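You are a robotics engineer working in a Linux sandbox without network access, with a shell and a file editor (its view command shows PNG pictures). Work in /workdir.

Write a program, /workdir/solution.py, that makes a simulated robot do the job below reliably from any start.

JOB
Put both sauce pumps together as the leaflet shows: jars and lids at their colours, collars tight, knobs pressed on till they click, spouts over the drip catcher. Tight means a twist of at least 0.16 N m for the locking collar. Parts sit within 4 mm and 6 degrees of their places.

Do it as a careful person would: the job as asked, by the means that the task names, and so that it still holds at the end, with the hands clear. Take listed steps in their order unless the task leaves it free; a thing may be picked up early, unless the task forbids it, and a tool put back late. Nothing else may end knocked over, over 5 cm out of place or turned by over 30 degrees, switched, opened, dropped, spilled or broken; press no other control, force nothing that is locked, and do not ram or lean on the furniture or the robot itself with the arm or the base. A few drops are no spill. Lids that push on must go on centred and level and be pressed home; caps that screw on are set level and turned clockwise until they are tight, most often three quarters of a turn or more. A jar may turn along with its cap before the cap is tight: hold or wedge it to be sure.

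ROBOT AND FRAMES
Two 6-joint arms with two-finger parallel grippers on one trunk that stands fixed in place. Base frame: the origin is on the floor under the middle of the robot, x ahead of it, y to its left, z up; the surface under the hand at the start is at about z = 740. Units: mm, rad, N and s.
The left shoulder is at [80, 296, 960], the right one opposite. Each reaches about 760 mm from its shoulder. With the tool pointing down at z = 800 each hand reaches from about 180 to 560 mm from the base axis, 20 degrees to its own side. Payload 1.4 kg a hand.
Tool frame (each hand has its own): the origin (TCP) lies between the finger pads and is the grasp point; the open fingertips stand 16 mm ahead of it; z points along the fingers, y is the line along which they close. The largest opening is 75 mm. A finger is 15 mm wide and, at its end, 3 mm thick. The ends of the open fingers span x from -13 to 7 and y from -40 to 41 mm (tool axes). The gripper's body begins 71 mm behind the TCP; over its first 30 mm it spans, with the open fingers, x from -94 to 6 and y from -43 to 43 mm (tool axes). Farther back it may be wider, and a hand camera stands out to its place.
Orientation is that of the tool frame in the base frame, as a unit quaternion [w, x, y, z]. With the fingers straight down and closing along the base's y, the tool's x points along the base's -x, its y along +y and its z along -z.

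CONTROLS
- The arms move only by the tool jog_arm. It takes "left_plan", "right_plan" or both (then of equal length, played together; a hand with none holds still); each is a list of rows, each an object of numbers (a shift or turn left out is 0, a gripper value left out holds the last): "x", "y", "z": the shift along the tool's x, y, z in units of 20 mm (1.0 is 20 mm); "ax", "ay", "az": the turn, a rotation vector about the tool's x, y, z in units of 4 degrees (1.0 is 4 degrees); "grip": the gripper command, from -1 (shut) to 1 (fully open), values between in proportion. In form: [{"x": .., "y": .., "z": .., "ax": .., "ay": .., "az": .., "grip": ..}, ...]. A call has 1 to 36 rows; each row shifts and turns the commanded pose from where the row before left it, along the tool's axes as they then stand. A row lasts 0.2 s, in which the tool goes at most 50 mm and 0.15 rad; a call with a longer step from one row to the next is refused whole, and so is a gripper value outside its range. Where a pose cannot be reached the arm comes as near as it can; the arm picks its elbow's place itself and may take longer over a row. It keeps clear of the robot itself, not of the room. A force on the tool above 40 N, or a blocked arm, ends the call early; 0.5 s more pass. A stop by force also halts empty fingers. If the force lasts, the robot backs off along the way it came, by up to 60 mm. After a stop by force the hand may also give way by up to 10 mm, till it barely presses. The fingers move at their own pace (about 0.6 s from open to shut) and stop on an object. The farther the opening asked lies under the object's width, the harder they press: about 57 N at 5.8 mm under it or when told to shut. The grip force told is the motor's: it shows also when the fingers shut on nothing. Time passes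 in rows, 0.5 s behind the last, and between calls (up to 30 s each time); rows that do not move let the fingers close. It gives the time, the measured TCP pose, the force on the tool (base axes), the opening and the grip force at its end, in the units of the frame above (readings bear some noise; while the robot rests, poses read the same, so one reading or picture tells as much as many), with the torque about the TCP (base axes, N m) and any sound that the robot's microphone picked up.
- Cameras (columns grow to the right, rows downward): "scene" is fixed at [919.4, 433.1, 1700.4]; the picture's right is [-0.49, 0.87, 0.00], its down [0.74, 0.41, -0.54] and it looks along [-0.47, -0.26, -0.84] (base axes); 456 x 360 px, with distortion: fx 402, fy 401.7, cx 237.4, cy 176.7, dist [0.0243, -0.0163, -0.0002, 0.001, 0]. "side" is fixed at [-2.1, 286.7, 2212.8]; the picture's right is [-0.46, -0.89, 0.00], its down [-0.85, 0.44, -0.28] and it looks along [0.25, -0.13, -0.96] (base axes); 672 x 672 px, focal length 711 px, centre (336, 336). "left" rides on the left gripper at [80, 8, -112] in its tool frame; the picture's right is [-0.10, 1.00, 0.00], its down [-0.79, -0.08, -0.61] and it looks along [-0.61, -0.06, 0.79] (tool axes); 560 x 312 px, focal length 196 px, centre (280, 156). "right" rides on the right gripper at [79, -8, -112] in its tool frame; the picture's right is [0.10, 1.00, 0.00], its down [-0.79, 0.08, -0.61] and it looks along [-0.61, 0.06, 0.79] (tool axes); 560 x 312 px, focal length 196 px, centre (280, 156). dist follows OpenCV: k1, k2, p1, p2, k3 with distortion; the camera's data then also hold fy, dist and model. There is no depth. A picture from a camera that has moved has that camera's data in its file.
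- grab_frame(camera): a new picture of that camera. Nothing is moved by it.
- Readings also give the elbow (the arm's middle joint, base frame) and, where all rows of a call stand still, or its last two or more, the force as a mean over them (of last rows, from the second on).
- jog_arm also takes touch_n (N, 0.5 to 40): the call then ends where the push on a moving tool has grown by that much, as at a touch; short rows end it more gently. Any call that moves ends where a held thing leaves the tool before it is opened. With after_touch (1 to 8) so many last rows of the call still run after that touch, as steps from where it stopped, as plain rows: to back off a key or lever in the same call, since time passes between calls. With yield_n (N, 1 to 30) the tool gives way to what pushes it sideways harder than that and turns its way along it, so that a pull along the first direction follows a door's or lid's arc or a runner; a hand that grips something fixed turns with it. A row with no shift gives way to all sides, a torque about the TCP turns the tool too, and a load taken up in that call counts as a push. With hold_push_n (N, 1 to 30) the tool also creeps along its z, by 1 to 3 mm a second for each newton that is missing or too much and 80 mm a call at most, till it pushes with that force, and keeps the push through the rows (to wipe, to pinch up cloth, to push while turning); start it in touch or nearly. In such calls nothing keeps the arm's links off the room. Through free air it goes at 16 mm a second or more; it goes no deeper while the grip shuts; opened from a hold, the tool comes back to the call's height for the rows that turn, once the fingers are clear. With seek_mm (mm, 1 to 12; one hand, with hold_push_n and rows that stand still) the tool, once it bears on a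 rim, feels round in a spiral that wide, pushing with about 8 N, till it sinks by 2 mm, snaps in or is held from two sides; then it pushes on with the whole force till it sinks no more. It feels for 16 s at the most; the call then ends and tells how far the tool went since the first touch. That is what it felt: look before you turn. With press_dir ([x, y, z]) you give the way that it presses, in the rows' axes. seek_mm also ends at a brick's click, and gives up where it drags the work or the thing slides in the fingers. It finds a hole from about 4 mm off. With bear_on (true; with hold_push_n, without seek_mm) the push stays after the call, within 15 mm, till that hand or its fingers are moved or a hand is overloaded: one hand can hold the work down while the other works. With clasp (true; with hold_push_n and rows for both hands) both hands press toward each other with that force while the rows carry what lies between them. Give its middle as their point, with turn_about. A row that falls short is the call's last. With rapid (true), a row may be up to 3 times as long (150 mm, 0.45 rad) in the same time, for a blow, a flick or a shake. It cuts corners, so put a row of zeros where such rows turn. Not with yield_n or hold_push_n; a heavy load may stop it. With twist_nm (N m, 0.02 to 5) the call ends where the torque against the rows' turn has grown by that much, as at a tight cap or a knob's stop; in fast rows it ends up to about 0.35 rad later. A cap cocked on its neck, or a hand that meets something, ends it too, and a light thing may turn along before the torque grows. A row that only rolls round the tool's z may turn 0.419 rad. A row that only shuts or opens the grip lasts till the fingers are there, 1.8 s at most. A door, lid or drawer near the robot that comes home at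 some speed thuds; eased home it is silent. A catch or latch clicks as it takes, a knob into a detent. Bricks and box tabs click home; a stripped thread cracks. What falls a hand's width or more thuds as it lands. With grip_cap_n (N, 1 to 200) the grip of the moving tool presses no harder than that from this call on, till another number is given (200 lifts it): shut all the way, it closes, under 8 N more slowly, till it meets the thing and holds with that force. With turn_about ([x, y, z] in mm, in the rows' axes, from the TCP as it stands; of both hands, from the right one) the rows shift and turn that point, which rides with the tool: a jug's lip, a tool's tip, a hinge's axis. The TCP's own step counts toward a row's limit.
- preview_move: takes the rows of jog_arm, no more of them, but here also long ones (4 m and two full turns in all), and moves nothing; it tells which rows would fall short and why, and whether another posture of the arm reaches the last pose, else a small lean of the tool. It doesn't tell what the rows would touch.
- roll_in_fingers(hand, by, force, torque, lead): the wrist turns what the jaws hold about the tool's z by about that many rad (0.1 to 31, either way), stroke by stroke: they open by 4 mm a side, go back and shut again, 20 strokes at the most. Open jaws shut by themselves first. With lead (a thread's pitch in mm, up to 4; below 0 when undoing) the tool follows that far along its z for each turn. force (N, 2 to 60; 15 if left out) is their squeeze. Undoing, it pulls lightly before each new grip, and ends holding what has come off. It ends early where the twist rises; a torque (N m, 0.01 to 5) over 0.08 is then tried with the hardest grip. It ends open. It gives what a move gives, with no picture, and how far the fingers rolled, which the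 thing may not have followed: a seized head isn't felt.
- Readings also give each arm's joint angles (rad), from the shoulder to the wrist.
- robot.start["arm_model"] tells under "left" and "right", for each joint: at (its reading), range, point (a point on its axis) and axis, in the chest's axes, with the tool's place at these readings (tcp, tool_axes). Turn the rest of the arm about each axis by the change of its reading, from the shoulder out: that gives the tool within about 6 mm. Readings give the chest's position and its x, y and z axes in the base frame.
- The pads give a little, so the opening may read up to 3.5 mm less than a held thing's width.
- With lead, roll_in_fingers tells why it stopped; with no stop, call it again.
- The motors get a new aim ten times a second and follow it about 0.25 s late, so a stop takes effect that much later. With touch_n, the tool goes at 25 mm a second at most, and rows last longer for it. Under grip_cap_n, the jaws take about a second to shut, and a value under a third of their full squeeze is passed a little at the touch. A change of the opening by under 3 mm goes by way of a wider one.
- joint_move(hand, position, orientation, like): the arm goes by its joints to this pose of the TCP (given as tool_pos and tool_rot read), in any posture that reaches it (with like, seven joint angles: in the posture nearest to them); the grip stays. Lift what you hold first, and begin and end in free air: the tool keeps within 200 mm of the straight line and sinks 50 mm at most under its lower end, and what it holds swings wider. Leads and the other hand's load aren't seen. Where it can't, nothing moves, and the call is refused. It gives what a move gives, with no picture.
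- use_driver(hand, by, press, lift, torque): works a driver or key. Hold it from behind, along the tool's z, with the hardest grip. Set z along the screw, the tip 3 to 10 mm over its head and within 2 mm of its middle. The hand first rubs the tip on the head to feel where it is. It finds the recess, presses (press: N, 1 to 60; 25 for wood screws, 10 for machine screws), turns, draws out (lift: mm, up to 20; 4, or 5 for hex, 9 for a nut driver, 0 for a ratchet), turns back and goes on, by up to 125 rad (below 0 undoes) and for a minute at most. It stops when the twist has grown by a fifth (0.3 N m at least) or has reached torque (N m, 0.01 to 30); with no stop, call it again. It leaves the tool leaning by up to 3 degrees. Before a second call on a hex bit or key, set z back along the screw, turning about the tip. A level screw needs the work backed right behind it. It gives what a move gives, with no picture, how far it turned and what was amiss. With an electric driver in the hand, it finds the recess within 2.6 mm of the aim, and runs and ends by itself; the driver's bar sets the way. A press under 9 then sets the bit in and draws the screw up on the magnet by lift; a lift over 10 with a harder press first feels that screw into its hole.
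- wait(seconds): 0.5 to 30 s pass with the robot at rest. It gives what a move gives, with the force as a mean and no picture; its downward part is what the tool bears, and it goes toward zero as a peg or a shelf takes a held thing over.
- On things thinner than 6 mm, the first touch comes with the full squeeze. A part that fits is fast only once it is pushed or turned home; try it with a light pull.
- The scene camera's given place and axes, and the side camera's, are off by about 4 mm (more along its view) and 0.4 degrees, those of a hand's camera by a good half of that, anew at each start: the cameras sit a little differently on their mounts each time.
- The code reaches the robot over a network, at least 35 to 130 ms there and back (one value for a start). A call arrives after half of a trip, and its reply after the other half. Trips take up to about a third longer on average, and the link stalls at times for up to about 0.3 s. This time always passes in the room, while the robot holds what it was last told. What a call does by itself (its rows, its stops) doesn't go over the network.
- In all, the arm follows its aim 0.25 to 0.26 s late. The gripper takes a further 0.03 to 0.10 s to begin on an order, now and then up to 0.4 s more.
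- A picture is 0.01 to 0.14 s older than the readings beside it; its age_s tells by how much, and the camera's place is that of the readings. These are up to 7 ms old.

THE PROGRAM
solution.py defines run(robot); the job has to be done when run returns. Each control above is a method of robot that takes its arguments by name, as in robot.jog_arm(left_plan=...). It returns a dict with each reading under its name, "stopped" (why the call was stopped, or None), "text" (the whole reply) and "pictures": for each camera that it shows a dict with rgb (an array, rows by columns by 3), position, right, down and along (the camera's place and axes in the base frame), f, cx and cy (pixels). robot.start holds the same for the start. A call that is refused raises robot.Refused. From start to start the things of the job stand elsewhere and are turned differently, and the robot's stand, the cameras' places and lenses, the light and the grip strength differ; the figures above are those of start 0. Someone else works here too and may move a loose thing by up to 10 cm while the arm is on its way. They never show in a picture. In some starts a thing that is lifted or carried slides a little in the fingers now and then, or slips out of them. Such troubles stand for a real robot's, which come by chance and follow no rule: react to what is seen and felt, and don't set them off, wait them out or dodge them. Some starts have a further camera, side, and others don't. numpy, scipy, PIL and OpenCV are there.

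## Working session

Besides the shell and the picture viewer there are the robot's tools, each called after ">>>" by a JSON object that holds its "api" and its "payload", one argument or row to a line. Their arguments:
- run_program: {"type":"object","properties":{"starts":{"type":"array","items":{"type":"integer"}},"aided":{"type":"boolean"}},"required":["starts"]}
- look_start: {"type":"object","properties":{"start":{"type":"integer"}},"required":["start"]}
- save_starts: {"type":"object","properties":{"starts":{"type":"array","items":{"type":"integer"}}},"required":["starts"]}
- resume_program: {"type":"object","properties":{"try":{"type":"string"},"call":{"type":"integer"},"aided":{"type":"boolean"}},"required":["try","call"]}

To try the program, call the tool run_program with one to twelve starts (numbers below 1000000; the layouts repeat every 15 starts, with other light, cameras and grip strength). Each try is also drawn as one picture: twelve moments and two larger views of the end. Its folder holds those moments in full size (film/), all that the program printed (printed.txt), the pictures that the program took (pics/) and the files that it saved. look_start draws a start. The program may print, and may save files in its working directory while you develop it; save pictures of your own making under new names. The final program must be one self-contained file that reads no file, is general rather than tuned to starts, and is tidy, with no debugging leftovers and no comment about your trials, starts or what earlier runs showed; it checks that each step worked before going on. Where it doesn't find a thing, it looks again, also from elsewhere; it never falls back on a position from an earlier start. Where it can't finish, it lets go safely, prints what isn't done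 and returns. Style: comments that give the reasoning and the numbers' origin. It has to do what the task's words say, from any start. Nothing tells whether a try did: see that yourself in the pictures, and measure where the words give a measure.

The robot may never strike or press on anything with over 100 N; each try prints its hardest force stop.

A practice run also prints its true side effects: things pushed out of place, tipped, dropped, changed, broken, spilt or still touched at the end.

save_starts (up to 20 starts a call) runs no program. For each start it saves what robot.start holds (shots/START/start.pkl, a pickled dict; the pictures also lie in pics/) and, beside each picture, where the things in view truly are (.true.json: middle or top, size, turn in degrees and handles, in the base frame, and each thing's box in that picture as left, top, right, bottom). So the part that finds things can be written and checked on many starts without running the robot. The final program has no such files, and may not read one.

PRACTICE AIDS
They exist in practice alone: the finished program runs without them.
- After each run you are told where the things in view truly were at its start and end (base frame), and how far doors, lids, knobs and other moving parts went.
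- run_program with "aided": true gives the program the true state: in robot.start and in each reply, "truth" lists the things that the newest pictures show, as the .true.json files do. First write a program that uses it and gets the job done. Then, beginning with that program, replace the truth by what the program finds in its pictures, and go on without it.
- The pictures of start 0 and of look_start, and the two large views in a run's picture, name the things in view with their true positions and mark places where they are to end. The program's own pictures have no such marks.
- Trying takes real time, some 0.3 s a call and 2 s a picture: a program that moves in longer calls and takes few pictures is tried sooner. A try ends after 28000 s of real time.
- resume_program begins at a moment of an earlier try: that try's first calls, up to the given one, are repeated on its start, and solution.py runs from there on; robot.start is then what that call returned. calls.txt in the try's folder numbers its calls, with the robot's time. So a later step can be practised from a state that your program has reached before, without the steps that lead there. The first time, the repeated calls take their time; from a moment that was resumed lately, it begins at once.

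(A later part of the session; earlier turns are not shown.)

```bash
cd /workdir; cat > src/kin.py <<'EOF'
import math
import numpy as np
import cv2

UP = np.array([0.0, 0.0, 1.0])


def unit(v):
    v = np.asarray(v, float)
    return v / np.linalg.norm(v)


def rot(vector):
    """Rotation matrix of a rotation vector (rad)."""
    return cv2.Rodrigues(np.asarray(vector, float).reshape(3))[0]


def rotvec(R):
    """Rotation vector (rad) of a rotation matrix."""
    w = np.array([R[2, 1] - R[1, 2], R[0, 2] - R[2, 0], R[1, 0] - R[0, 1]]) / 2
    s = np.linalg.norm(w)
    if s < 1e-3 and np.trace(R) > 1:
        return w
    return cv2.Rodrigues(np.ascontiguousarray(R))[0].ravel()


def rot_x(deg):
    return rot([math.radians(deg), 0, 0])


def rot_y(deg):
    return rot([0, math.radians(deg), 0])


def rot_z(deg):
    return rot([0, 0, math.radians(deg)])


def frame(p=(0, 0, 0), R=None):
    """4 x 4 pose from a position and a rotation matrix."""
    T = np.eye(4)
    T[:3, 3] = p
    if R is not None:
        T[:3, :3] = R
    return T


def inv(T):
    return frame(-T[:3, :3].T @ T[:3, 3], T[:3, :3].T)


def apply(T, points):
    return np.asarray(points, float) @ T[:3, :3].T + T[:3, 3]


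def shifted(T, v):
    return frame(T[:3, 3] + v, T[:3, :3])


def nearest_rotation(M):
    U, _, Vt = np.linalg.svd(M)
    return U @ np.diag([1, 1, np.linalg.det(U @ Vt)]) @ Vt


def quat_to_matrix(q):
    w, x, y, z = unit(q)
    return np.array([[1 - 2 * (y * y + z * z), 2 * (x * y - w * z), 2 * (x * z + w * y)],
                     [2 * (x * y + w * z), 1 - 2 * (x * x + z * z), 2 * (y * z - w * x)],
                     [2 * (x * z - w * y), 2 * (y * z + w * x), 1 - 2 * (x * x + y * y)]])


def matrix_to_quat(R):
    v = rotvec(R)
    a = np.linalg.norm(v)
    return [math.cos(a / 2), *(v * (math.sin(a / 2) / a if a > 1e-9 else 0.5))]


def wrap(deg):
    return (deg + 180) % 360 - 180


DOWN = np.diag([-1.0, 1.0, -1.0])  # fingers straight down, camera on the robot's side

# Link lengths read off robot.start["arm_model"]; both arms are alike, and angles are used in the left arm's sense.
SIDE = {'left': 1.0, 'right': -1.0}
SHOULDER_OFF, UPPER, FORE, FORE_BEND = 20.0, 264.0, math.hypot(245, 60), math.atan2(60, 245)
WRIST, TCP_IN_WRIST = 74.0, np.array([44.0, 0.0, 166.3])
Q_LOW = np.array([-2.58, -1.536, 0.035, -1.536, 0.035, -2.059])
Q_HIGH = np.array([2.58, 2.059, 3.054, 1.536, 3.107, 2.059])


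def arm_base(hand):
    return np.array([60.0, 300.0 * SIDE[hand], 960.0])


def forward(hand, q):
    """Tool pose at the six joint angles, and a point and the axis of each joint."""
    c, s = math.cos(q[0]), math.sin(q[0])
    out, side = np.array([c, -s, 0.0]), np.array([s, c, 0.0])
    base = arm_base(hand)
    shoulder = base + SHOULDER_OFF * out
    elbow = shoulder + UPPER * (math.sin(q[1]) * out + math.cos(q[1]) * UP)
    a = q[1] + q[2] - math.pi / 2 - FORE_BEND
    knuckle = elbow + FORE * (math.cos(a) * out - math.sin(a) * UP)
    pitch = q[1] + q[2] + q[3] - math.pi
    down = -math.sin(pitch) * out - math.cos(pitch) * UP
    ahead = math.cos(pitch) * out - math.sin(pitch) * UP
    wrist = knuckle + WRIST * down
    b = q[4] - math.pi / 2
    z = math.cos(b) * down + math.sin(b) * side
    y0 = math.cos(b) * side - math.sin(b) * down
    x = -math.cos(q[5]) * ahead - math.sin(q[5]) * y0
    y = math.cos(q[5]) * y0 - math.sin(q[5]) * ahead
    R = np.array([x, y, z]).T
    return (frame(wrist + R @ TCP_IN_WRIST, R), np.array([base, shoulder, elbow, knuckle, wrist, wrist]),
            np.array([-UP, side, side, side, ahead, -z]))


def inverse(hand, T):
    """Joint angles (elbow up) that give a tool pose, or None where the arm is too short."""
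    R = T[:3, :3]
    w = T[:3, 3] - R @ TCP_IN_WRIST - arm_base(hand)
    q0 = -math.atan2(w[1], w[0])
    c, s = math.cos(q0), math.sin(q0)
    zo, zs, zu = c * R[0, 2] - s * R[1, 2], s * R[0, 2] + c * R[1, 2], R[2, 2]
    pitch = math.atan2(-zo, -zu)
    b = math.asin(max(-1.0, min(1.0, zs)))
    r = math.hypot(w[0], w[1]) - SHOULDER_OFF + WRIST * math.sin(pitch)
    h = w[2] + WRIST * math.cos(pitch)
    d = math.hypot(r, h)
    if not 60 < d < UPPER + FORE:
        return None
    q1 = math.atan2(r, h) - math.acos((UPPER ** 2 + d * d - FORE ** 2) / (2 * UPPER * d))
    q2 = math.pi + FORE_BEND - math.acos((UPPER ** 2 + FORE ** 2 - d * d) / (2 * UPPER * FORE))
    ahead = np.array([math.cos(pitch) * c, -math.cos(pitch) * s, -math.sin(pitch)])
    q5 = math.atan2(-ahead @ R[:, 1], -ahead @ R[:, 0])
    return np.array([q0, q1, q2, pitch + math.pi - q1 - q2, b + math.pi / 2, q5])


def joint_room(hand, T):
    """Angle (rad) left to the nearest joint stop or to the stretched elbow; negative where out of reach."""
    q = inverse(hand, T)
    if q is None:
        return -1.0
    return min((q - Q_LOW).min(), (Q_HIGH - q).min(), (q[2] - FORE_BEND - 0.2) / 2)


def read_joints(hand, reply):
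    q = np.delete(np.array(reply[hand + '_joint angles'], float), 2)
    if hand == 'right':  # its first and last two joints count the other way round
        q[0], q[4], q[5] = -q[0], math.pi - q[4], -q[5]
    return q
EOF
cat > tools/t_kin.py <<'EOF'
import sys,pickle; sys.path.insert(0,'/workdir/src')
from kin import *
np.set_printoptions(precision=3, suppress=True)
for s in [0,3,6]:
    d=pickle.load(open(f'/workdir/shots/{s}/start.pkl','rb'))
    for h in SIDE:
        q=read_joints(h,d); T,P,A=forward(h,q)
        Tm=frame(d[h+'_tool_pos'],quat_to_matrix(d[h+'_tool_rot']))
        print(T[:3,3]-Tm[:3,3],np.degrees(rotvec(T[:3,:3]@Tm[:3,:3].T)),inverse(h,Tm)-q)
        c=d['pictures'][h]; C=frame(c['position'],nearest_rotation(np.array([c['right'],c['down'],c['along']]).T))
        X=inv(Tm)@C; print('   cam',X[:3,3],np.degrees(rotvec(X[:3,:3])))
rng=np.random.default_rng(0)
for i in range(5):
    q=np.array([0,.5,1.5,.8,1.57,0])+rng.uniform(-.6,.6,6)
    T,P,A=forward('left',q); print(inverse('left',T)-q)
    for j in range(6):
        e=np.zeros(6);e[j]=1e-4;T2=forward('left',q+e)[0]
        assert np.allclose(rotvec(T2[:3,:3]@T[:3,:3].T)/1e-4,A[j],atol=1e-2),j
        assert np.allclose((T2-T)[:3,3]/1e-4,np.cross(A[j],T[:3,3]-P[j]),atol=1e-1),j
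EOF
python3 tools/t_kin.py
cat > src/explore_lib.py <<'EOF'
import pickle, time
np.set_printoptions(precision=2, suppress=True, linewidth=160)
CAM_NOM={'left':frame([80,8,-112],nearest_rotation(np.array([[-.1,1,0],[-.79,-.08,-.61],[-.61,-.06,.79]]).T)),
         'right':frame([79,-8,-112],nearest_rotation(np.array([[.1,1,0],[-.79,.08,-.61],[-.61,.06,.79]]).T))}
class XArm:
    def __init__(s,robot,hand,log):
        s.robot,s.hand,s.log=robot,hand,log; s.r=robot.start; s.cmd=s.read()
    def read(s): return frame(s.r[s.hand+'_tool_pos'],quat_to_matrix(s.r[s.hand+'_tool_rot']))
    def rows(s,T,step=45,turn=.14):
        A=s.cmd; v=rotvec(A[:3,:3].T@T[:3,:3]); d=T[:3,3]-A[:3,3]
        n=max(1,int(math.ceil(max(np.linalg.norm(d)/step,np.linalg.norm(v)/turn))))
        rows=[]
        for i in range(n):
            l=(A[:3,:3]@rot(v*i/n)).T@d/n/20; a=np.degrees(v)/n/4
            rows.append(dict(zip(('x','y','z','ax','ay','az'),map(float,[*l,*a]))))
        s.cmd=T.copy(); return rows
    def jog(s,rows,**kw):
        for i in range(0,len(rows),36):
            s.r=s.robot.jog_arm(**{s.hand+'_plan':rows[i:i+36]},**kw)
            s.log.append(dict(kind='jog',hand=s.hand,cmd=s.cmd.copy(),r={k:v for k,v in s.r.items() if k not in('text','pictures')}))
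            if s.r['stopped']:
                print('STOP',s.r['stopped']); s.cmd=s.read(); return False
        return True
    def go(s,*Ts,grip=None,step=45,**kw):
        rows=[]
        for T in Ts: rows+=s.rows(T,step)
        if grip is not None: rows[0]['grip']=grip
        return s.jog(rows+[{}],**kw)
    def jm(s,T):
        s.r=s.robot.joint_move(hand=s.hand,position=[float(x) for x in T[:3,3]],orientation=[float(x) for x in matrix_to_quat(T[:3,:3])]); s.cmd=T.copy()
        s.log.append(dict(kind='jm',hand=s.hand,cmd=s.cmd.copy(),r={k:v for k,v in s.r.items() if k not in('text','pictures')}))
    def snap(s,tag='',cam=None):
        cam=cam or s.hand
        r=s.robot.grab_frame(camera=cam)
        s.log.append(dict(kind='pic',tag=tag,hand=s.hand,cam=cam,cmd=s.cmd.copy(),pic=r['pictures'][cam],truth=r.get('truth'),r={k:v for k,v in s.r.items() if k not in('text','pictures')}))
def view_pose(hand,target,dist,az,el,row=80,spin=0):
    """tool pose such that the camera sees target at the given image row, looking along azimuth az, el below the horizontal"""
    d=rot_z(az)@rot_y(el)@np.array([1.,0,0]); right=rot_z(az)@np.array([0,1.,0])
    Rv=np.array([right,np.cross(d,right),d]).T@rot_z(spin)
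    Rc=Rv@rot_x(math.degrees(math.atan2(row-156,196)))
    return frame(np.array(target)-dist*d,Rc)@inv(CAM_NOM[hand])
HANDPTS=np.array([[x,y,z] for x in(-13,7) for y in(-42,42) for z in(16,)]+[[x,y,z] for x in(-100,6) for y in(-55,55) for z in(-71,-120)]+[[x,y,z] for x in(70,110) for y in(-25,25) for z in(-100,-140)],float)
EOF
cat > src/x1.py <<'EOF'
def run(robot):
    log=[]; A={h:XArm(robot,h,log) for h in SIDE}
    truth=robot.start['truth']
    def get(n,i=0): return np.array([t for t in truth if t['name']==n][i]['centre'])
    def visit(h,tag,target,dist,az,el,row=80,zmin=870,spin=0):
        a=A[h]; T=view_pose(h,target,dist,az,el,row,spin)
        if joint_room(h,T)<0.02 or apply(T,HANDPTS)[:,2].min()<zmin:
            print('skip',tag,dist,az,el,joint_room(h,T),apply(T,HANDPTS)[:,2].min()); return
        via=[]
        for X in (a.cmd,T):
            lo=apply(X,HANDPTS)[:,2].min(); via.append(shifted(X,UP*max(0,875-lo)))
        a.go(*via,T); a.snap(tag)
    for h in SIDE: A[h].jm(A[h].read())
    try:
        st=get('pump stand')
        for az,el,d in [(0,85,230),(0,60,230),(-30,55,220),(-60,60,220),(-90,70,220),(10,45,230),(-20,35,230)]:
            visit('left','stand',st,d,az,el,zmin=810)
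        for az,el,d in [(0,85,170),(0,60,170),(40,60,170),(80,65,170)]:
            visit('left','lid',get('red jar lid'),d,az,el,zmin=790 if az<10 else 800)
        for az,el,d in [(20,88,200),(20,60,200),(60,60,200)]:
            visit('left','jar',get('red sauce jar'),d,az,el,zmin=845)
        for az,el,d in [(15,85,200),(15,70,200),(15,55,200),(45,55,200),(-10,55,200)]:
            visit('left','body',get('pump body',1)+[0,0,20],d,az,el,zmin=862)
        for az,el,d in [(45,85,190),(45,65,190),(90,65,190),(0,70,190)]:
            visit('left','catcher',get('drip catcher'),d,az,el,zmin=800 if az>80 else 845)
        for az,el,d in [(-35,88,150),(-35,65,150)]:
            visit('left','spring',get('pump spring'),d,az,el,zmin=765)
        for y,z in [(250,930),(100,930),(250,860),(100,860)]:
            visit('left','leaf',[680,y,z],210,-5,25,zmin=830)
        A['left'].go(frame([280,350,950],DOWN))
        for az,el,d in [(20,85,260),(20,60,260),(0,80,260)]:
            visit('right','mat',[420,-150,750],d,az,el,zmin=850)
        for az,el,d in [(20,88,155),(20,65,160),(60,65,160)]:
            visit('right','spout',get('pump spout'),d,az,el,zmin=775)
        for az,el,d in [(20,65,190),(20,50,190),(45,45,190)]:
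            visit('right','plunger',get('pump plunger',1),d,az,el,zmin=800)
        for az,el,d in [(0,88,165),(0,65,170)]:
            visit('right','knob',[400,-215,760],d,az,el,zmin=780)
        for az,el,d in [(0,88,165),(0,65,170),(30,55,170)]:
            visit('right','collar',[300,-150,760],d,az,el,zmin=780)
    finally:
        pickle.dump(log,open('log.pkl','wb'))
EOF
cat src/kin.py src/explore_lib.py src/x1.py > solution.py
```

```text
[ 0.377  0.244 -0.217] [ 0.015 -0.061  0.001] [ 0.001 -0.    -0.     0.002 -0.     0.001]
   cam [  77.966    7.616 -112.269] [-28.491 -31.428  91.664]
[ 0.102 -0.099  0.149] [ 0.008 -0.013  0.17 ] [ 0.    -0.     0.001 -0.    -0.    -0.003]
   cam [  80.523   -8.264 -111.834] [-30.661 -27.751  80.952]
[ 0.099 -0.158  0.044] [-0.094  0.001 -0.002] [0.    0.    0.    0.001 0.001 0.001]
   cam [  78.37    8.92 -112.51] [-28.346 -31.338  91.753]
[-0.067  0.287 -0.115] [ 0.046  0.079 -0.001] [ 0.001 -0.001  0.    -0.001  0.     0.001]
   cam [  80.428   -8.572 -112.135] [-30.475 -27.675  81.17 ]
[-0.199 -0.324 -0.371] [-0.143  0.071 -0.   ] [ 0.    -0.001 -0.001 -0.001  0.001  0.   ]
   cam [  78.902    6.202 -112.426] [-28.459 -31.35   91.761]
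[ 0.134 -0.022 -0.17 ] [ 0.043 -0.012 -0.004] [-0.001  0.    -0.001  0.001 -0.    -0.   ]
   cam [  79.766   -6.694 -111.554] [-30.718 -27.707  81.188]
[ 0.  0. -0.  0.  0.  0.]
[ 0.  0.  0. -0.  0.  0.]
[ 0.  0.  0. -0.  0.  0.]
[-0.  0.  0. -0.  0.  0.]
[-0. -0.  0.  0.  0. -0.]
```

>>> {"api": "run_program", "payload": {
  "starts": [0],
  "aided": true
}}

```text
start 0: the program ran to its end; ended at 78 s after 61 calls; force stops 0; side effects: none; picture: runs/003_start0/film.png
truly, at the start (base frame, mm): pump stand middle [486.0, 165.0, 766.0], turned -90.0 degrees; drip catcher middle [278.0, 525.0, 756.0], turned 87.0 degrees; red sauce jar middle [419.0, 478.0, 790.0], turned -86.0 degrees; pump body middle [596.0, 551.0, 799.0], turned -44.0 degrees; red jar lid middle [370.0, 349.0, 764.0], turned -86.0 degrees; valve ball middle [479.0, -95.0, 755.0], turned 65.0 degrees; pump spring middle [364.0, 69.0, 750.0], turned -178.0 degrees; pump plunger middle [550.0, -5.0, 792.0], turned -90.0 degrees; pump spout middle [468.0, -153.0, 756.0], turned -76.0 degrees; yellow sauce jar middle [413.0, 569.0, 790.0], turned -86.0 degrees; pump body middle [542.0, 435.0, 800.0], turned 87.0 degrees; yellow jar lid middle [513.0, 359.0, 764.0], turned -86.0 degrees; valve ball middle [331.0, 99.0, 747.0], turned -24.0 degrees; pump spring middle [661.0, -107.0, 762.0], turned -80.0 degrees; pump plunger middle [550.0, -75.0, 792.0], turned -90.0 degrees; pump spout middle [588.0, -263.0, 748.0], turned 105.0 degrees
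truly, at the end (base frame, mm): pump stand middle [486.0, 165.0, 766.0], turned -90.0 degrees; drip catcher middle [278.0, 525.0, 756.0], turned 87.0 degrees; red sauce jar middle [419.0, 478.0, 790.0], turned -86.0 degrees; pump body middle [596.0, 551.0, 799.0], turned -44.0 degrees; red jar lid middle [370.0, 349.0, 764.0], turned -86.0 degrees; valve ball middle [479.0, -95.0, 755.0], turned 65.0 degrees; pump spring middle [364.0, 69.0, 750.0], turned -178.0 degrees; pump plunger middle [550.0, -5.0, 792.0], turned -90.0 degrees; pump spout middle [468.0, -153.0, 756.0], turned -76.0 degrees; yellow sauce jar middle [413.0, 569.0, 790.0], turned -86.0 degrees; pump body middle [542.0, 435.0, 800.0], turned 87.0 degrees; yellow jar lid middle [513.0, 359.0, 764.0], turned -86.0 degrees; valve ball middle [331.0, 99.0, 747.0], turned -24.0 degrees; pump spring middle [661.0, -107.0, 762.0], turned -80.0 degrees; pump plunger middle [550.0, -75.0, 792.0], turned -90.0 degrees; pump spout middle [588.0, -263.0, 748.0], turned 105.0 degrees
skip stand 230 0 85 -1.0 850.3101961521631
skip lid 170 0 85 0.4275837254122381 788.5385142666585
skip jar 200 20 88 -1.0 841.5928781299565
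skip body 200 15 85 -1.0 874.4243552094108
skip body 200 15 70 -1.0 884.4092413645426
skip catcher 190 45 85 0.39616369901923965 800.4624082284934
skip catcher 190 45 65 0.7608942312881286 811.8494229866623
skip catcher 190 0 70 0.7224169084761899 811.0123151566835
skip spring 150 -35 88 0.050016002560176354 751.6233367790016
skip mat 260 20 85 -0.24464948972664402 864.3940655445091
skip spout 155 20 88 -1.0 762.8690819987602
skip plunger 190 20 65 -1.0 847.7019969452606
skip knob 165 0 88 0.2412987297140896 776.8629902689512
skip collar 165 0 88 0.5357671132347028 776.8629902689512
```

```bash
cd /workdir; cat > tools/sheet.py <<'EOF'
import sys,pickle,numpy as np,cv2
def sheet(ims,cols,out,scale=1,labels=None):
    ims=[cv2.resize(np.ascontiguousarray(i),None,fx=scale,fy=scale,interpolation=cv2.INTER_CUBIC if scale>=1 else cv2.INTER_AREA) if scale!=1 else i.copy() for i in ims]
    h=max(i.shape[0] for i in ims);w=max(i.shape[1] for i in ims)
    W=np.zeros((h*((len(ims)+cols-1)//cols),w*cols,3),np.uint8)
    for k,i in enumerate(ims):
        i=np.ascontiguousarray(i)
        if labels: cv2.putText(i,str(labels[k]),(3,14),0,.5,(0,0,0),3);cv2.putText(i,str(labels[k]),(3,14),0,.5,(255,255,0),1)
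        W[k//cols*h:k//cols*h+i.shape[0],k%cols*w:k%cols*w+i.shape[1]]=i
    cv2.imwrite(out,W[...,::-1])
if __name__=='__main__':
    L=[e for e in pickle.load(open(sys.argv[1]+'/log.pkl','rb')) if e['kind']=='pic']
    idx=eval(sys.argv[2]); idx=[i for i in idx if i<len(L)]
    sheet([L[i]['pic']['rgb'] for i in idx],int(sys.argv[3]),'/workdir/view/a.png',float(sys.argv[4]),[f"{i} {L[i]['tag']}" for i in idx])
EOF
python3 tools/sheet.py runs/003_start0 "range(15)" 3 1.1; python3 -c "
import pickle
L=[e for e in pickle.load(open('runs/003_start0/log.pkl','rb')) if e['kind']=='pic']
print([(i,e['tag']) for i,e in enumerate(L)])
print(L[-1]['truth'])"
```

```text
[(0, 'stand'), (1, 'stand'), (2, 'stand'), (3, 'stand'), (4, 'stand'), (5, 'stand'), (6, 'lid'), (7, 'lid'), (8, 'lid'), (9, 'jar'), (10, 'jar'), (11, 'body'), (12, 'body'), (13, 'body'), (14, 'catcher'), (15, 'spring'), (16, 'leaf'), (17, 'leaf'), (18, 'leaf'), (19, 'leaf'), (20, 'mat'), (21, 'mat'), (22, 'spout'), (23, 'spout'), (24, 'plunger'), (25, 'plunger'), (26, 'knob'), (27, 'collar'), (28, 'collar')]
[{'name': 'pump stand', 'centre': [486.0, 165.0, 766.0], 'size': [190.0, 187.0, 52.0], 'yaw': -90.0, 'tilt': 0, 'foot_top_z': [740.0, 792.0]}, {'name': 'drip catcher', 'centre': [278.0, 525.0, 756.0], 'size': [160.0, 50.0, 18.0], 'yaw': 87.0, 'tilt': 12, 'foot_top_z': [740.0, 772.0]}, {'name': 'red sauce jar', 'centre': [419.0, 478.0, 790.0], 'size': [54.0, 104.0, 85.0], 'yaw': -86.0, 'tilt': 0, 'foot_top_z': [748.0, 833.0]}, {'name': 'pump body', 'centre': [596.0, 551.0, 799.0], 'size': [46.0, 96.0, 104.0], 'yaw': -44.0, 'tilt': 8, 'foot_top_z': [740.0, 857.0]}, {'name': 'red jar lid', 'centre': [370.0, 349.0, 764.0], 'size': [56.0, 106.0, 9.0], 'yaw': -86.0, 'tilt': 0, 'foot_top_z': [760.0, 769.0]}, {'name':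 'valve ball', 'centre': [479.0, -95.0, 755.0], 'size': [14.0, 14.0, 14.0], 'yaw': 65.0, 'tilt': 0, 'foot_top_z': [748.0, 762.0]}, {'name': 'pump spring', 'centre': [364.0, 69.0, 750.0], 'size': [21.0, 21.0, 45.0], 'yaw': -178.0, 'tilt': 90, 'foot_top_z': [737.0, 763.0]}, {'name': 'pump plunger', 'centre': [550.0, -5.0, 792.0], 'size': [21.0, 21.0, 89.0], 'yaw': -90.0, 'tilt': 0, 'foot_top_z': [748.0, 837.0]}, {'name': 'pump spout', 'centre': [468.0, -153.0, 756.0], 'size': [18.0, 80.0, 68.0], 'yaw': -76.0, 'tilt': 95, 'foot_top_z': [744.0, 769.0]}, {'name': 'yellow sauce jar', 'centre': [413.0, 569.0, 790.0], 'size': [54.0, 104.0, 85.0], 'yaw': -86.0, 'tilt': 0, 'foot_top_z': [748.0, 833.0]}, {'name': 'pump body', 'centre': [542.0, 435.0, 800.0], 'size': [46.0, 96.0, 104.0], 'yaw': 87.0, 'tilt': 0, 'foot_top_z': [748.0, 852.0]}, {'name': 'yellow jar lid', 'centre': [513.0, 359.0, 764.0], 'size': [56.0, 106.0, 9.0], 'yaw': -86.0, 'tilt': 0, 'foot_top_z': [760.0, 769.0]}, {'name': 'valve ball', 'centre': [331.0, 99.0, 747.0], 'size': [14.0, 14.0, 14.0], 'yaw': -24.0, 'tilt': 0, 'foot_top_z': [740.0, 754.0]}, {'name': 'pump spring', 'centre': [661.0, -107.0, 762.0], 'size': [21.0, 21.0, 45.0], 'yaw': -80.0, 'tilt': 0, 'foot_top_z': [740.0, 785.0]}, {'name': 'pump plunger', 'centre': [550.0, -75.0, 792.0], 'size': [21.0, 21.0, 89.0], 'yaw': -90.0, 'tilt': 0, 'foot_top_z': [748.0, 837.0]}, {'name': 'pump spout', 'centre': [588.0, -263.0, 748.0], 'size': [18.0, 80.0, 68.0], 'yaw': 105.0, 'tilt': 95, 'foot_top_z': [736.0, 761.0]}]
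```

View /workdir/view/a.png

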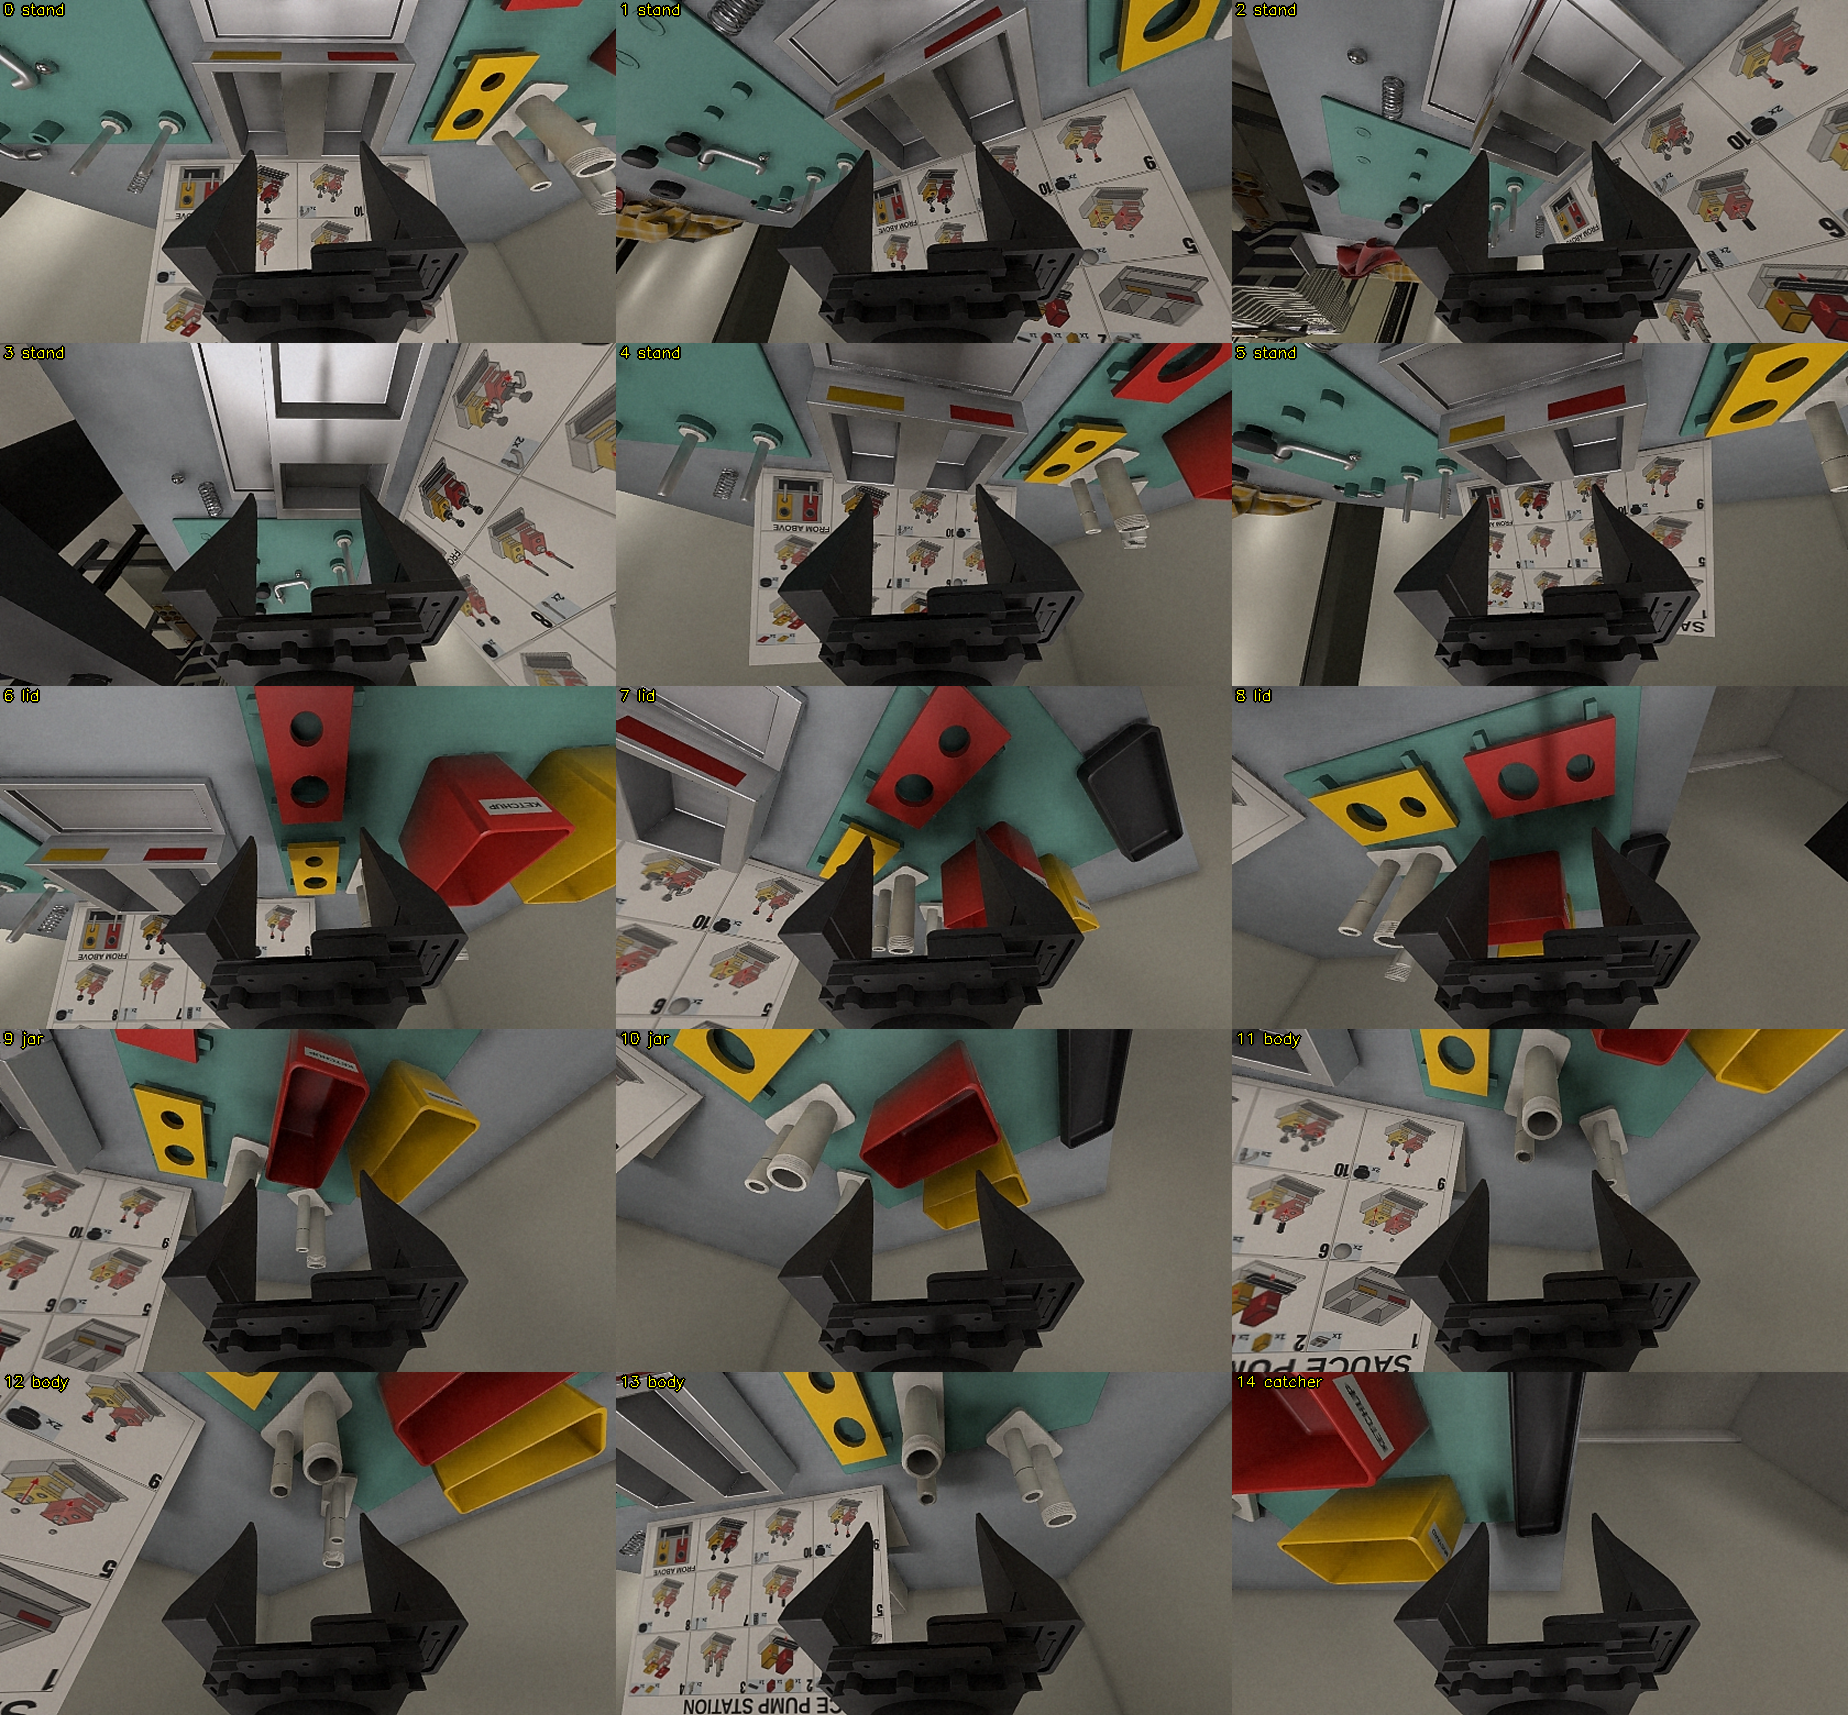

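```bash
cd /workdir; python3 - <<'EOF'
import sys;sys.path.insert(0,'tools')
from sheet import *
L=[e for e in pickle.load(open('runs/003_start0/log.pkl','rb')) if e['kind']=='pic']
sheet([L[i]['pic']['rgb'][:200,60:500][::-1,::-1] for i in [16,17,18,19]],2,'view/a.png',2.1)
sheet([L[i]['pic']['rgb'][:190,130:430] for i in [15,21,22,23,24,25,26,27,28]],3,'view/b.png',2.1,[15,21,22,23,24,25,26,27,28])
EOF
```

```text
(no output)
```

View /workdir/view/a.png

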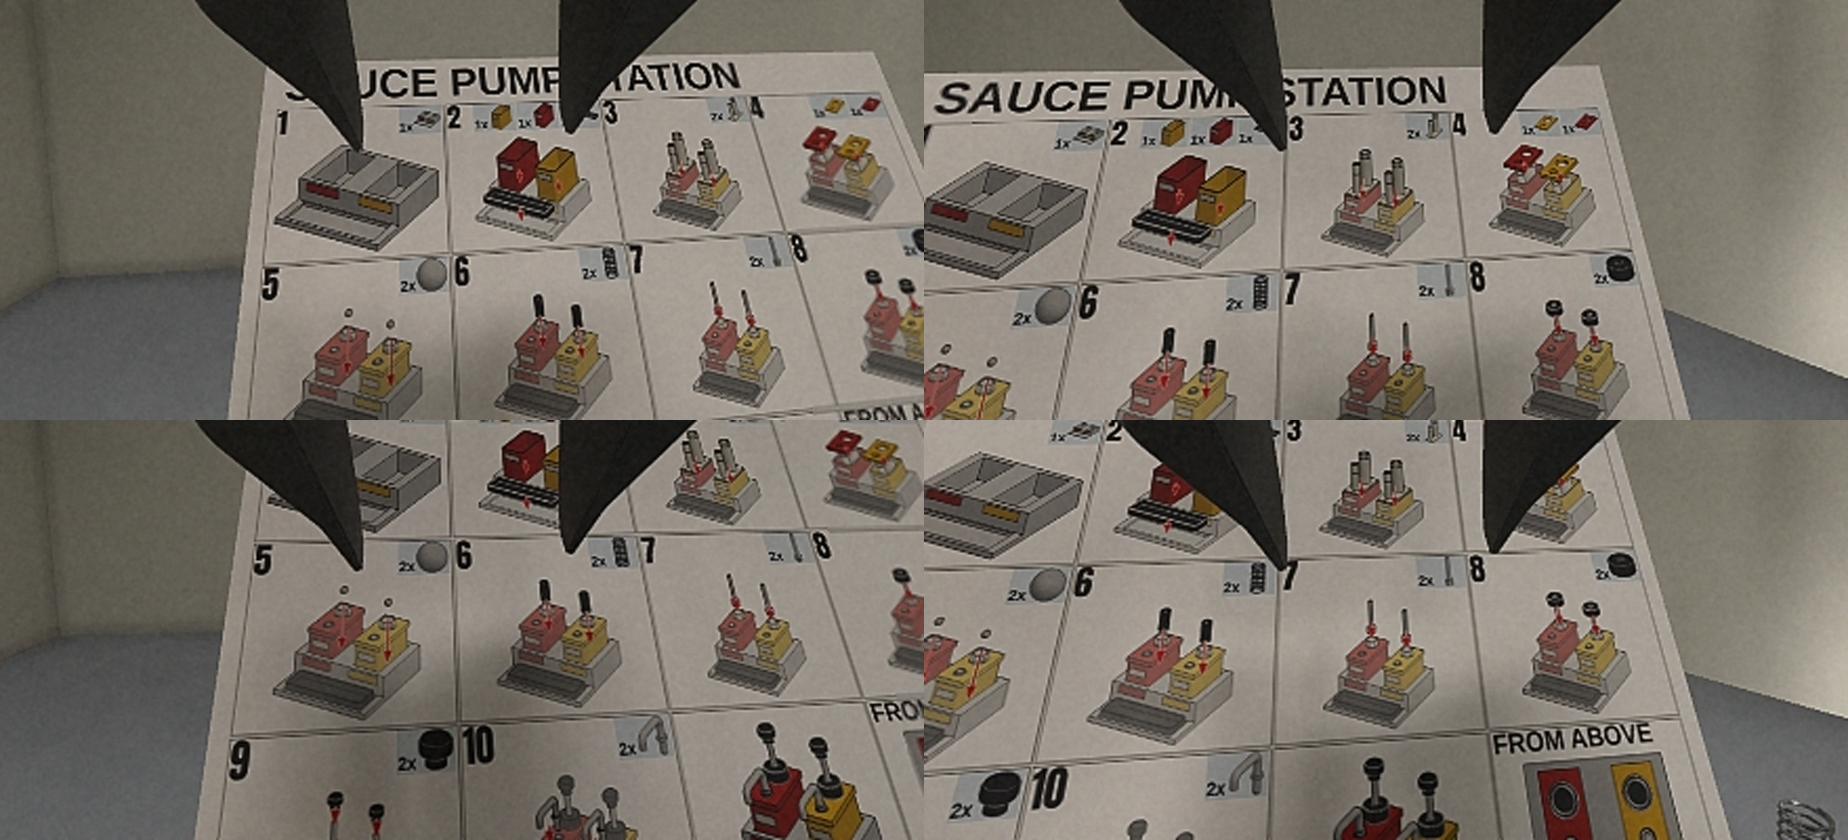

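View /workdir/view/b.png

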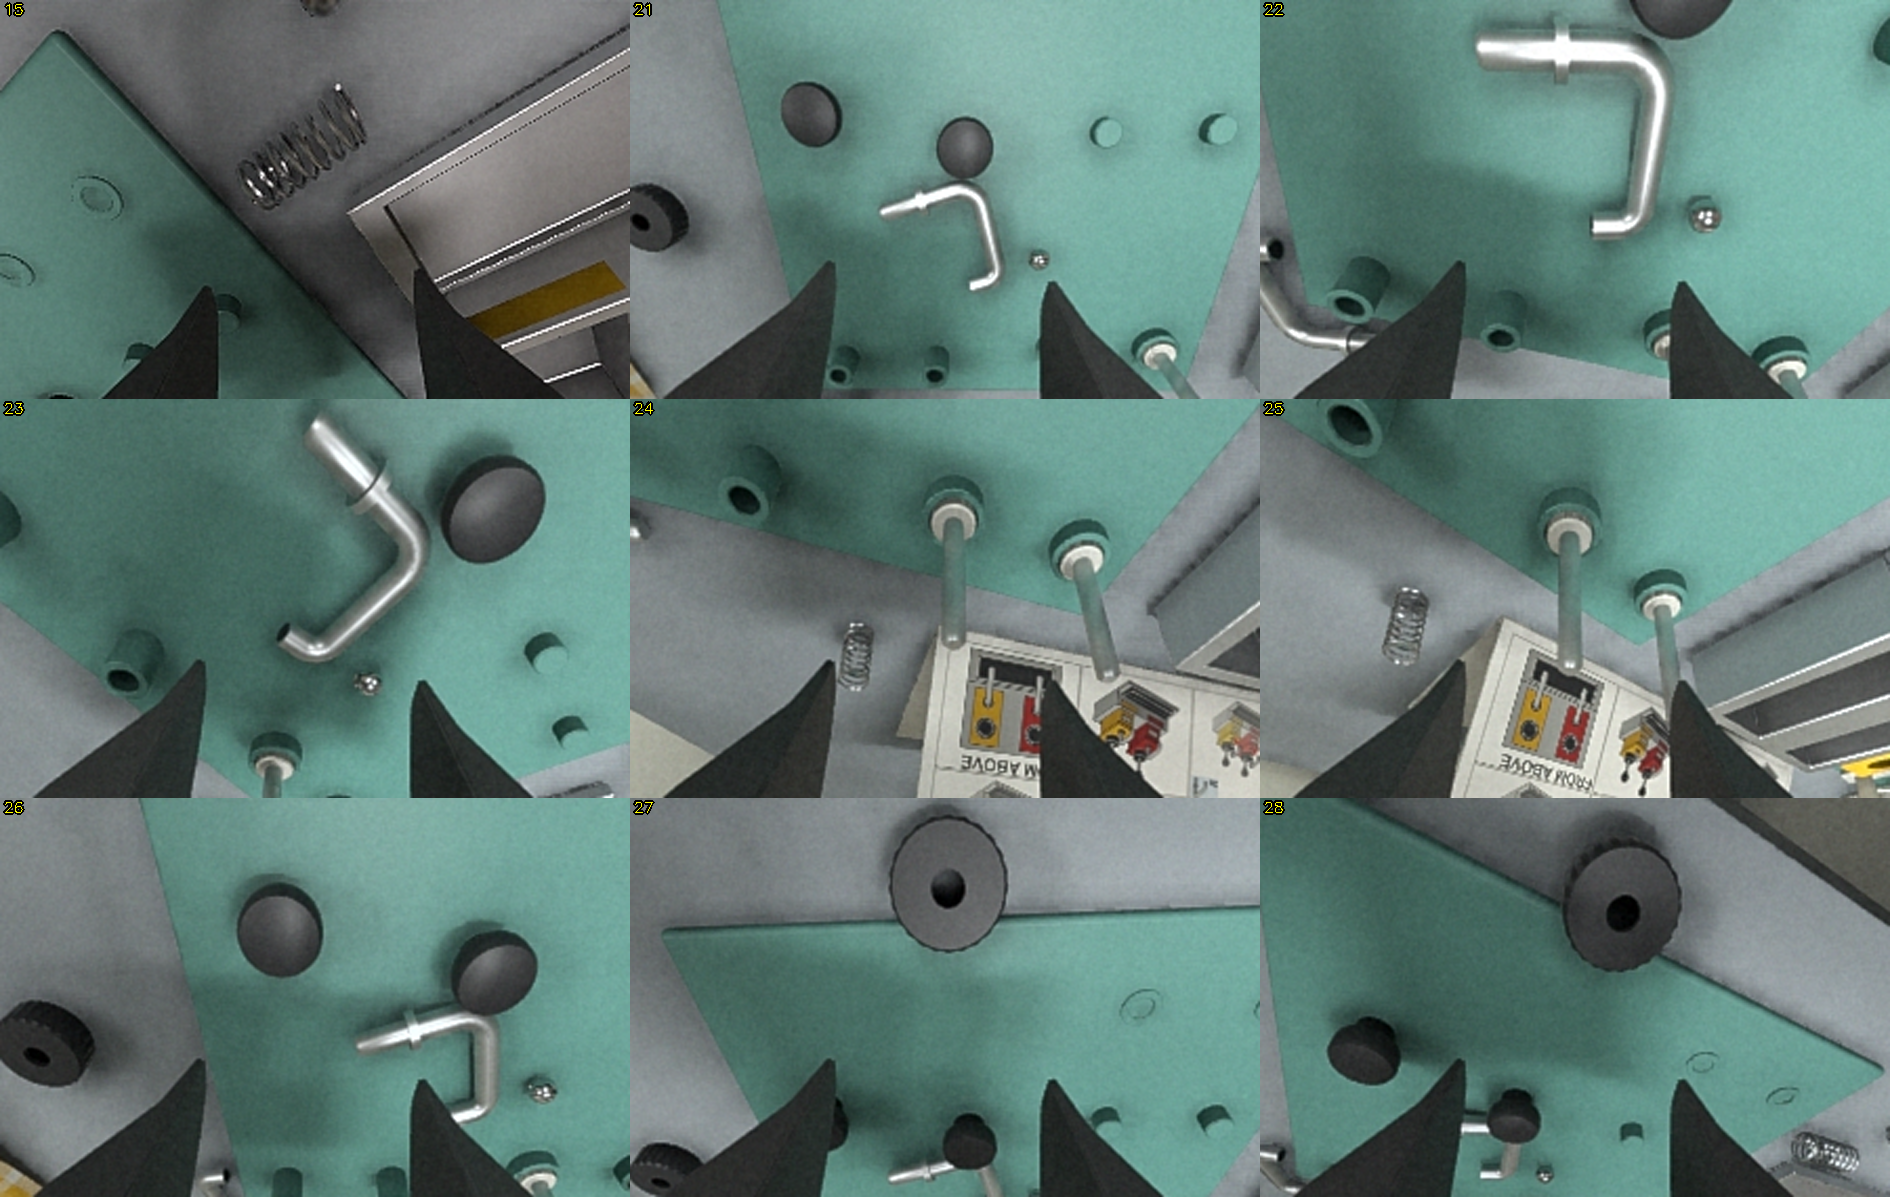

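```bash
cd /workdir; cat > tools/zoom.py <<'EOF'
import sys,pickle,numpy as np,cv2
sys.path.insert(0,'/workdir/tools')
from sheet import sheet
def crop(im,x0,y0,x1,y1,s,gamma=1,grid=20):
    c=im[y0:y1,x0:x1]
    if gamma!=1: c=(255*(c/255.)**gamma).astype(np.uint8)
    c=cv2.resize(np.ascontiguousarray(c),None,fx=s,fy=s,interpolation=cv2.INTER_CUBIC)
    if grid:
        for x in range((x0+grid-1)//grid*grid,x1,grid):
            X=int((x-x0+.5)*s); cv2.line(c,(X,0),(X,6),(0,255,255),1); cv2.putText(c,str(x),(X-10,18),0,.35,(0,255,255),1)
        for y in range((y0+grid-1)//grid*grid,y1,grid):
            Y=int((y-y0+.5)*s); cv2.line(c,(0,Y),(6,Y),(0,255,255),1); cv2.putText(c,str(y),(7,Y+4),0,.35,(0,255,255),1)
    return c
def pics(run): return [e for e in pickle.load(open(f'/workdir/runs/{run}/log.pkl','rb')) if e['kind']=='pic']
EOF
python3 - <<'EOF'
import sys;sys.path.insert(0,'tools')
from zoom import *
L=pics('003_start0'); g=lambda i:L[i]['pic']['rgb']
sheet([crop(g(0),160,0,400,160,4),crop(g(3),160,0,400,160,4),crop(g(6),0,60,240,220,4),crop(g(8),40,10,360,250,3)],2,'view/a.png')
EOF
```

```text
(no output)
```

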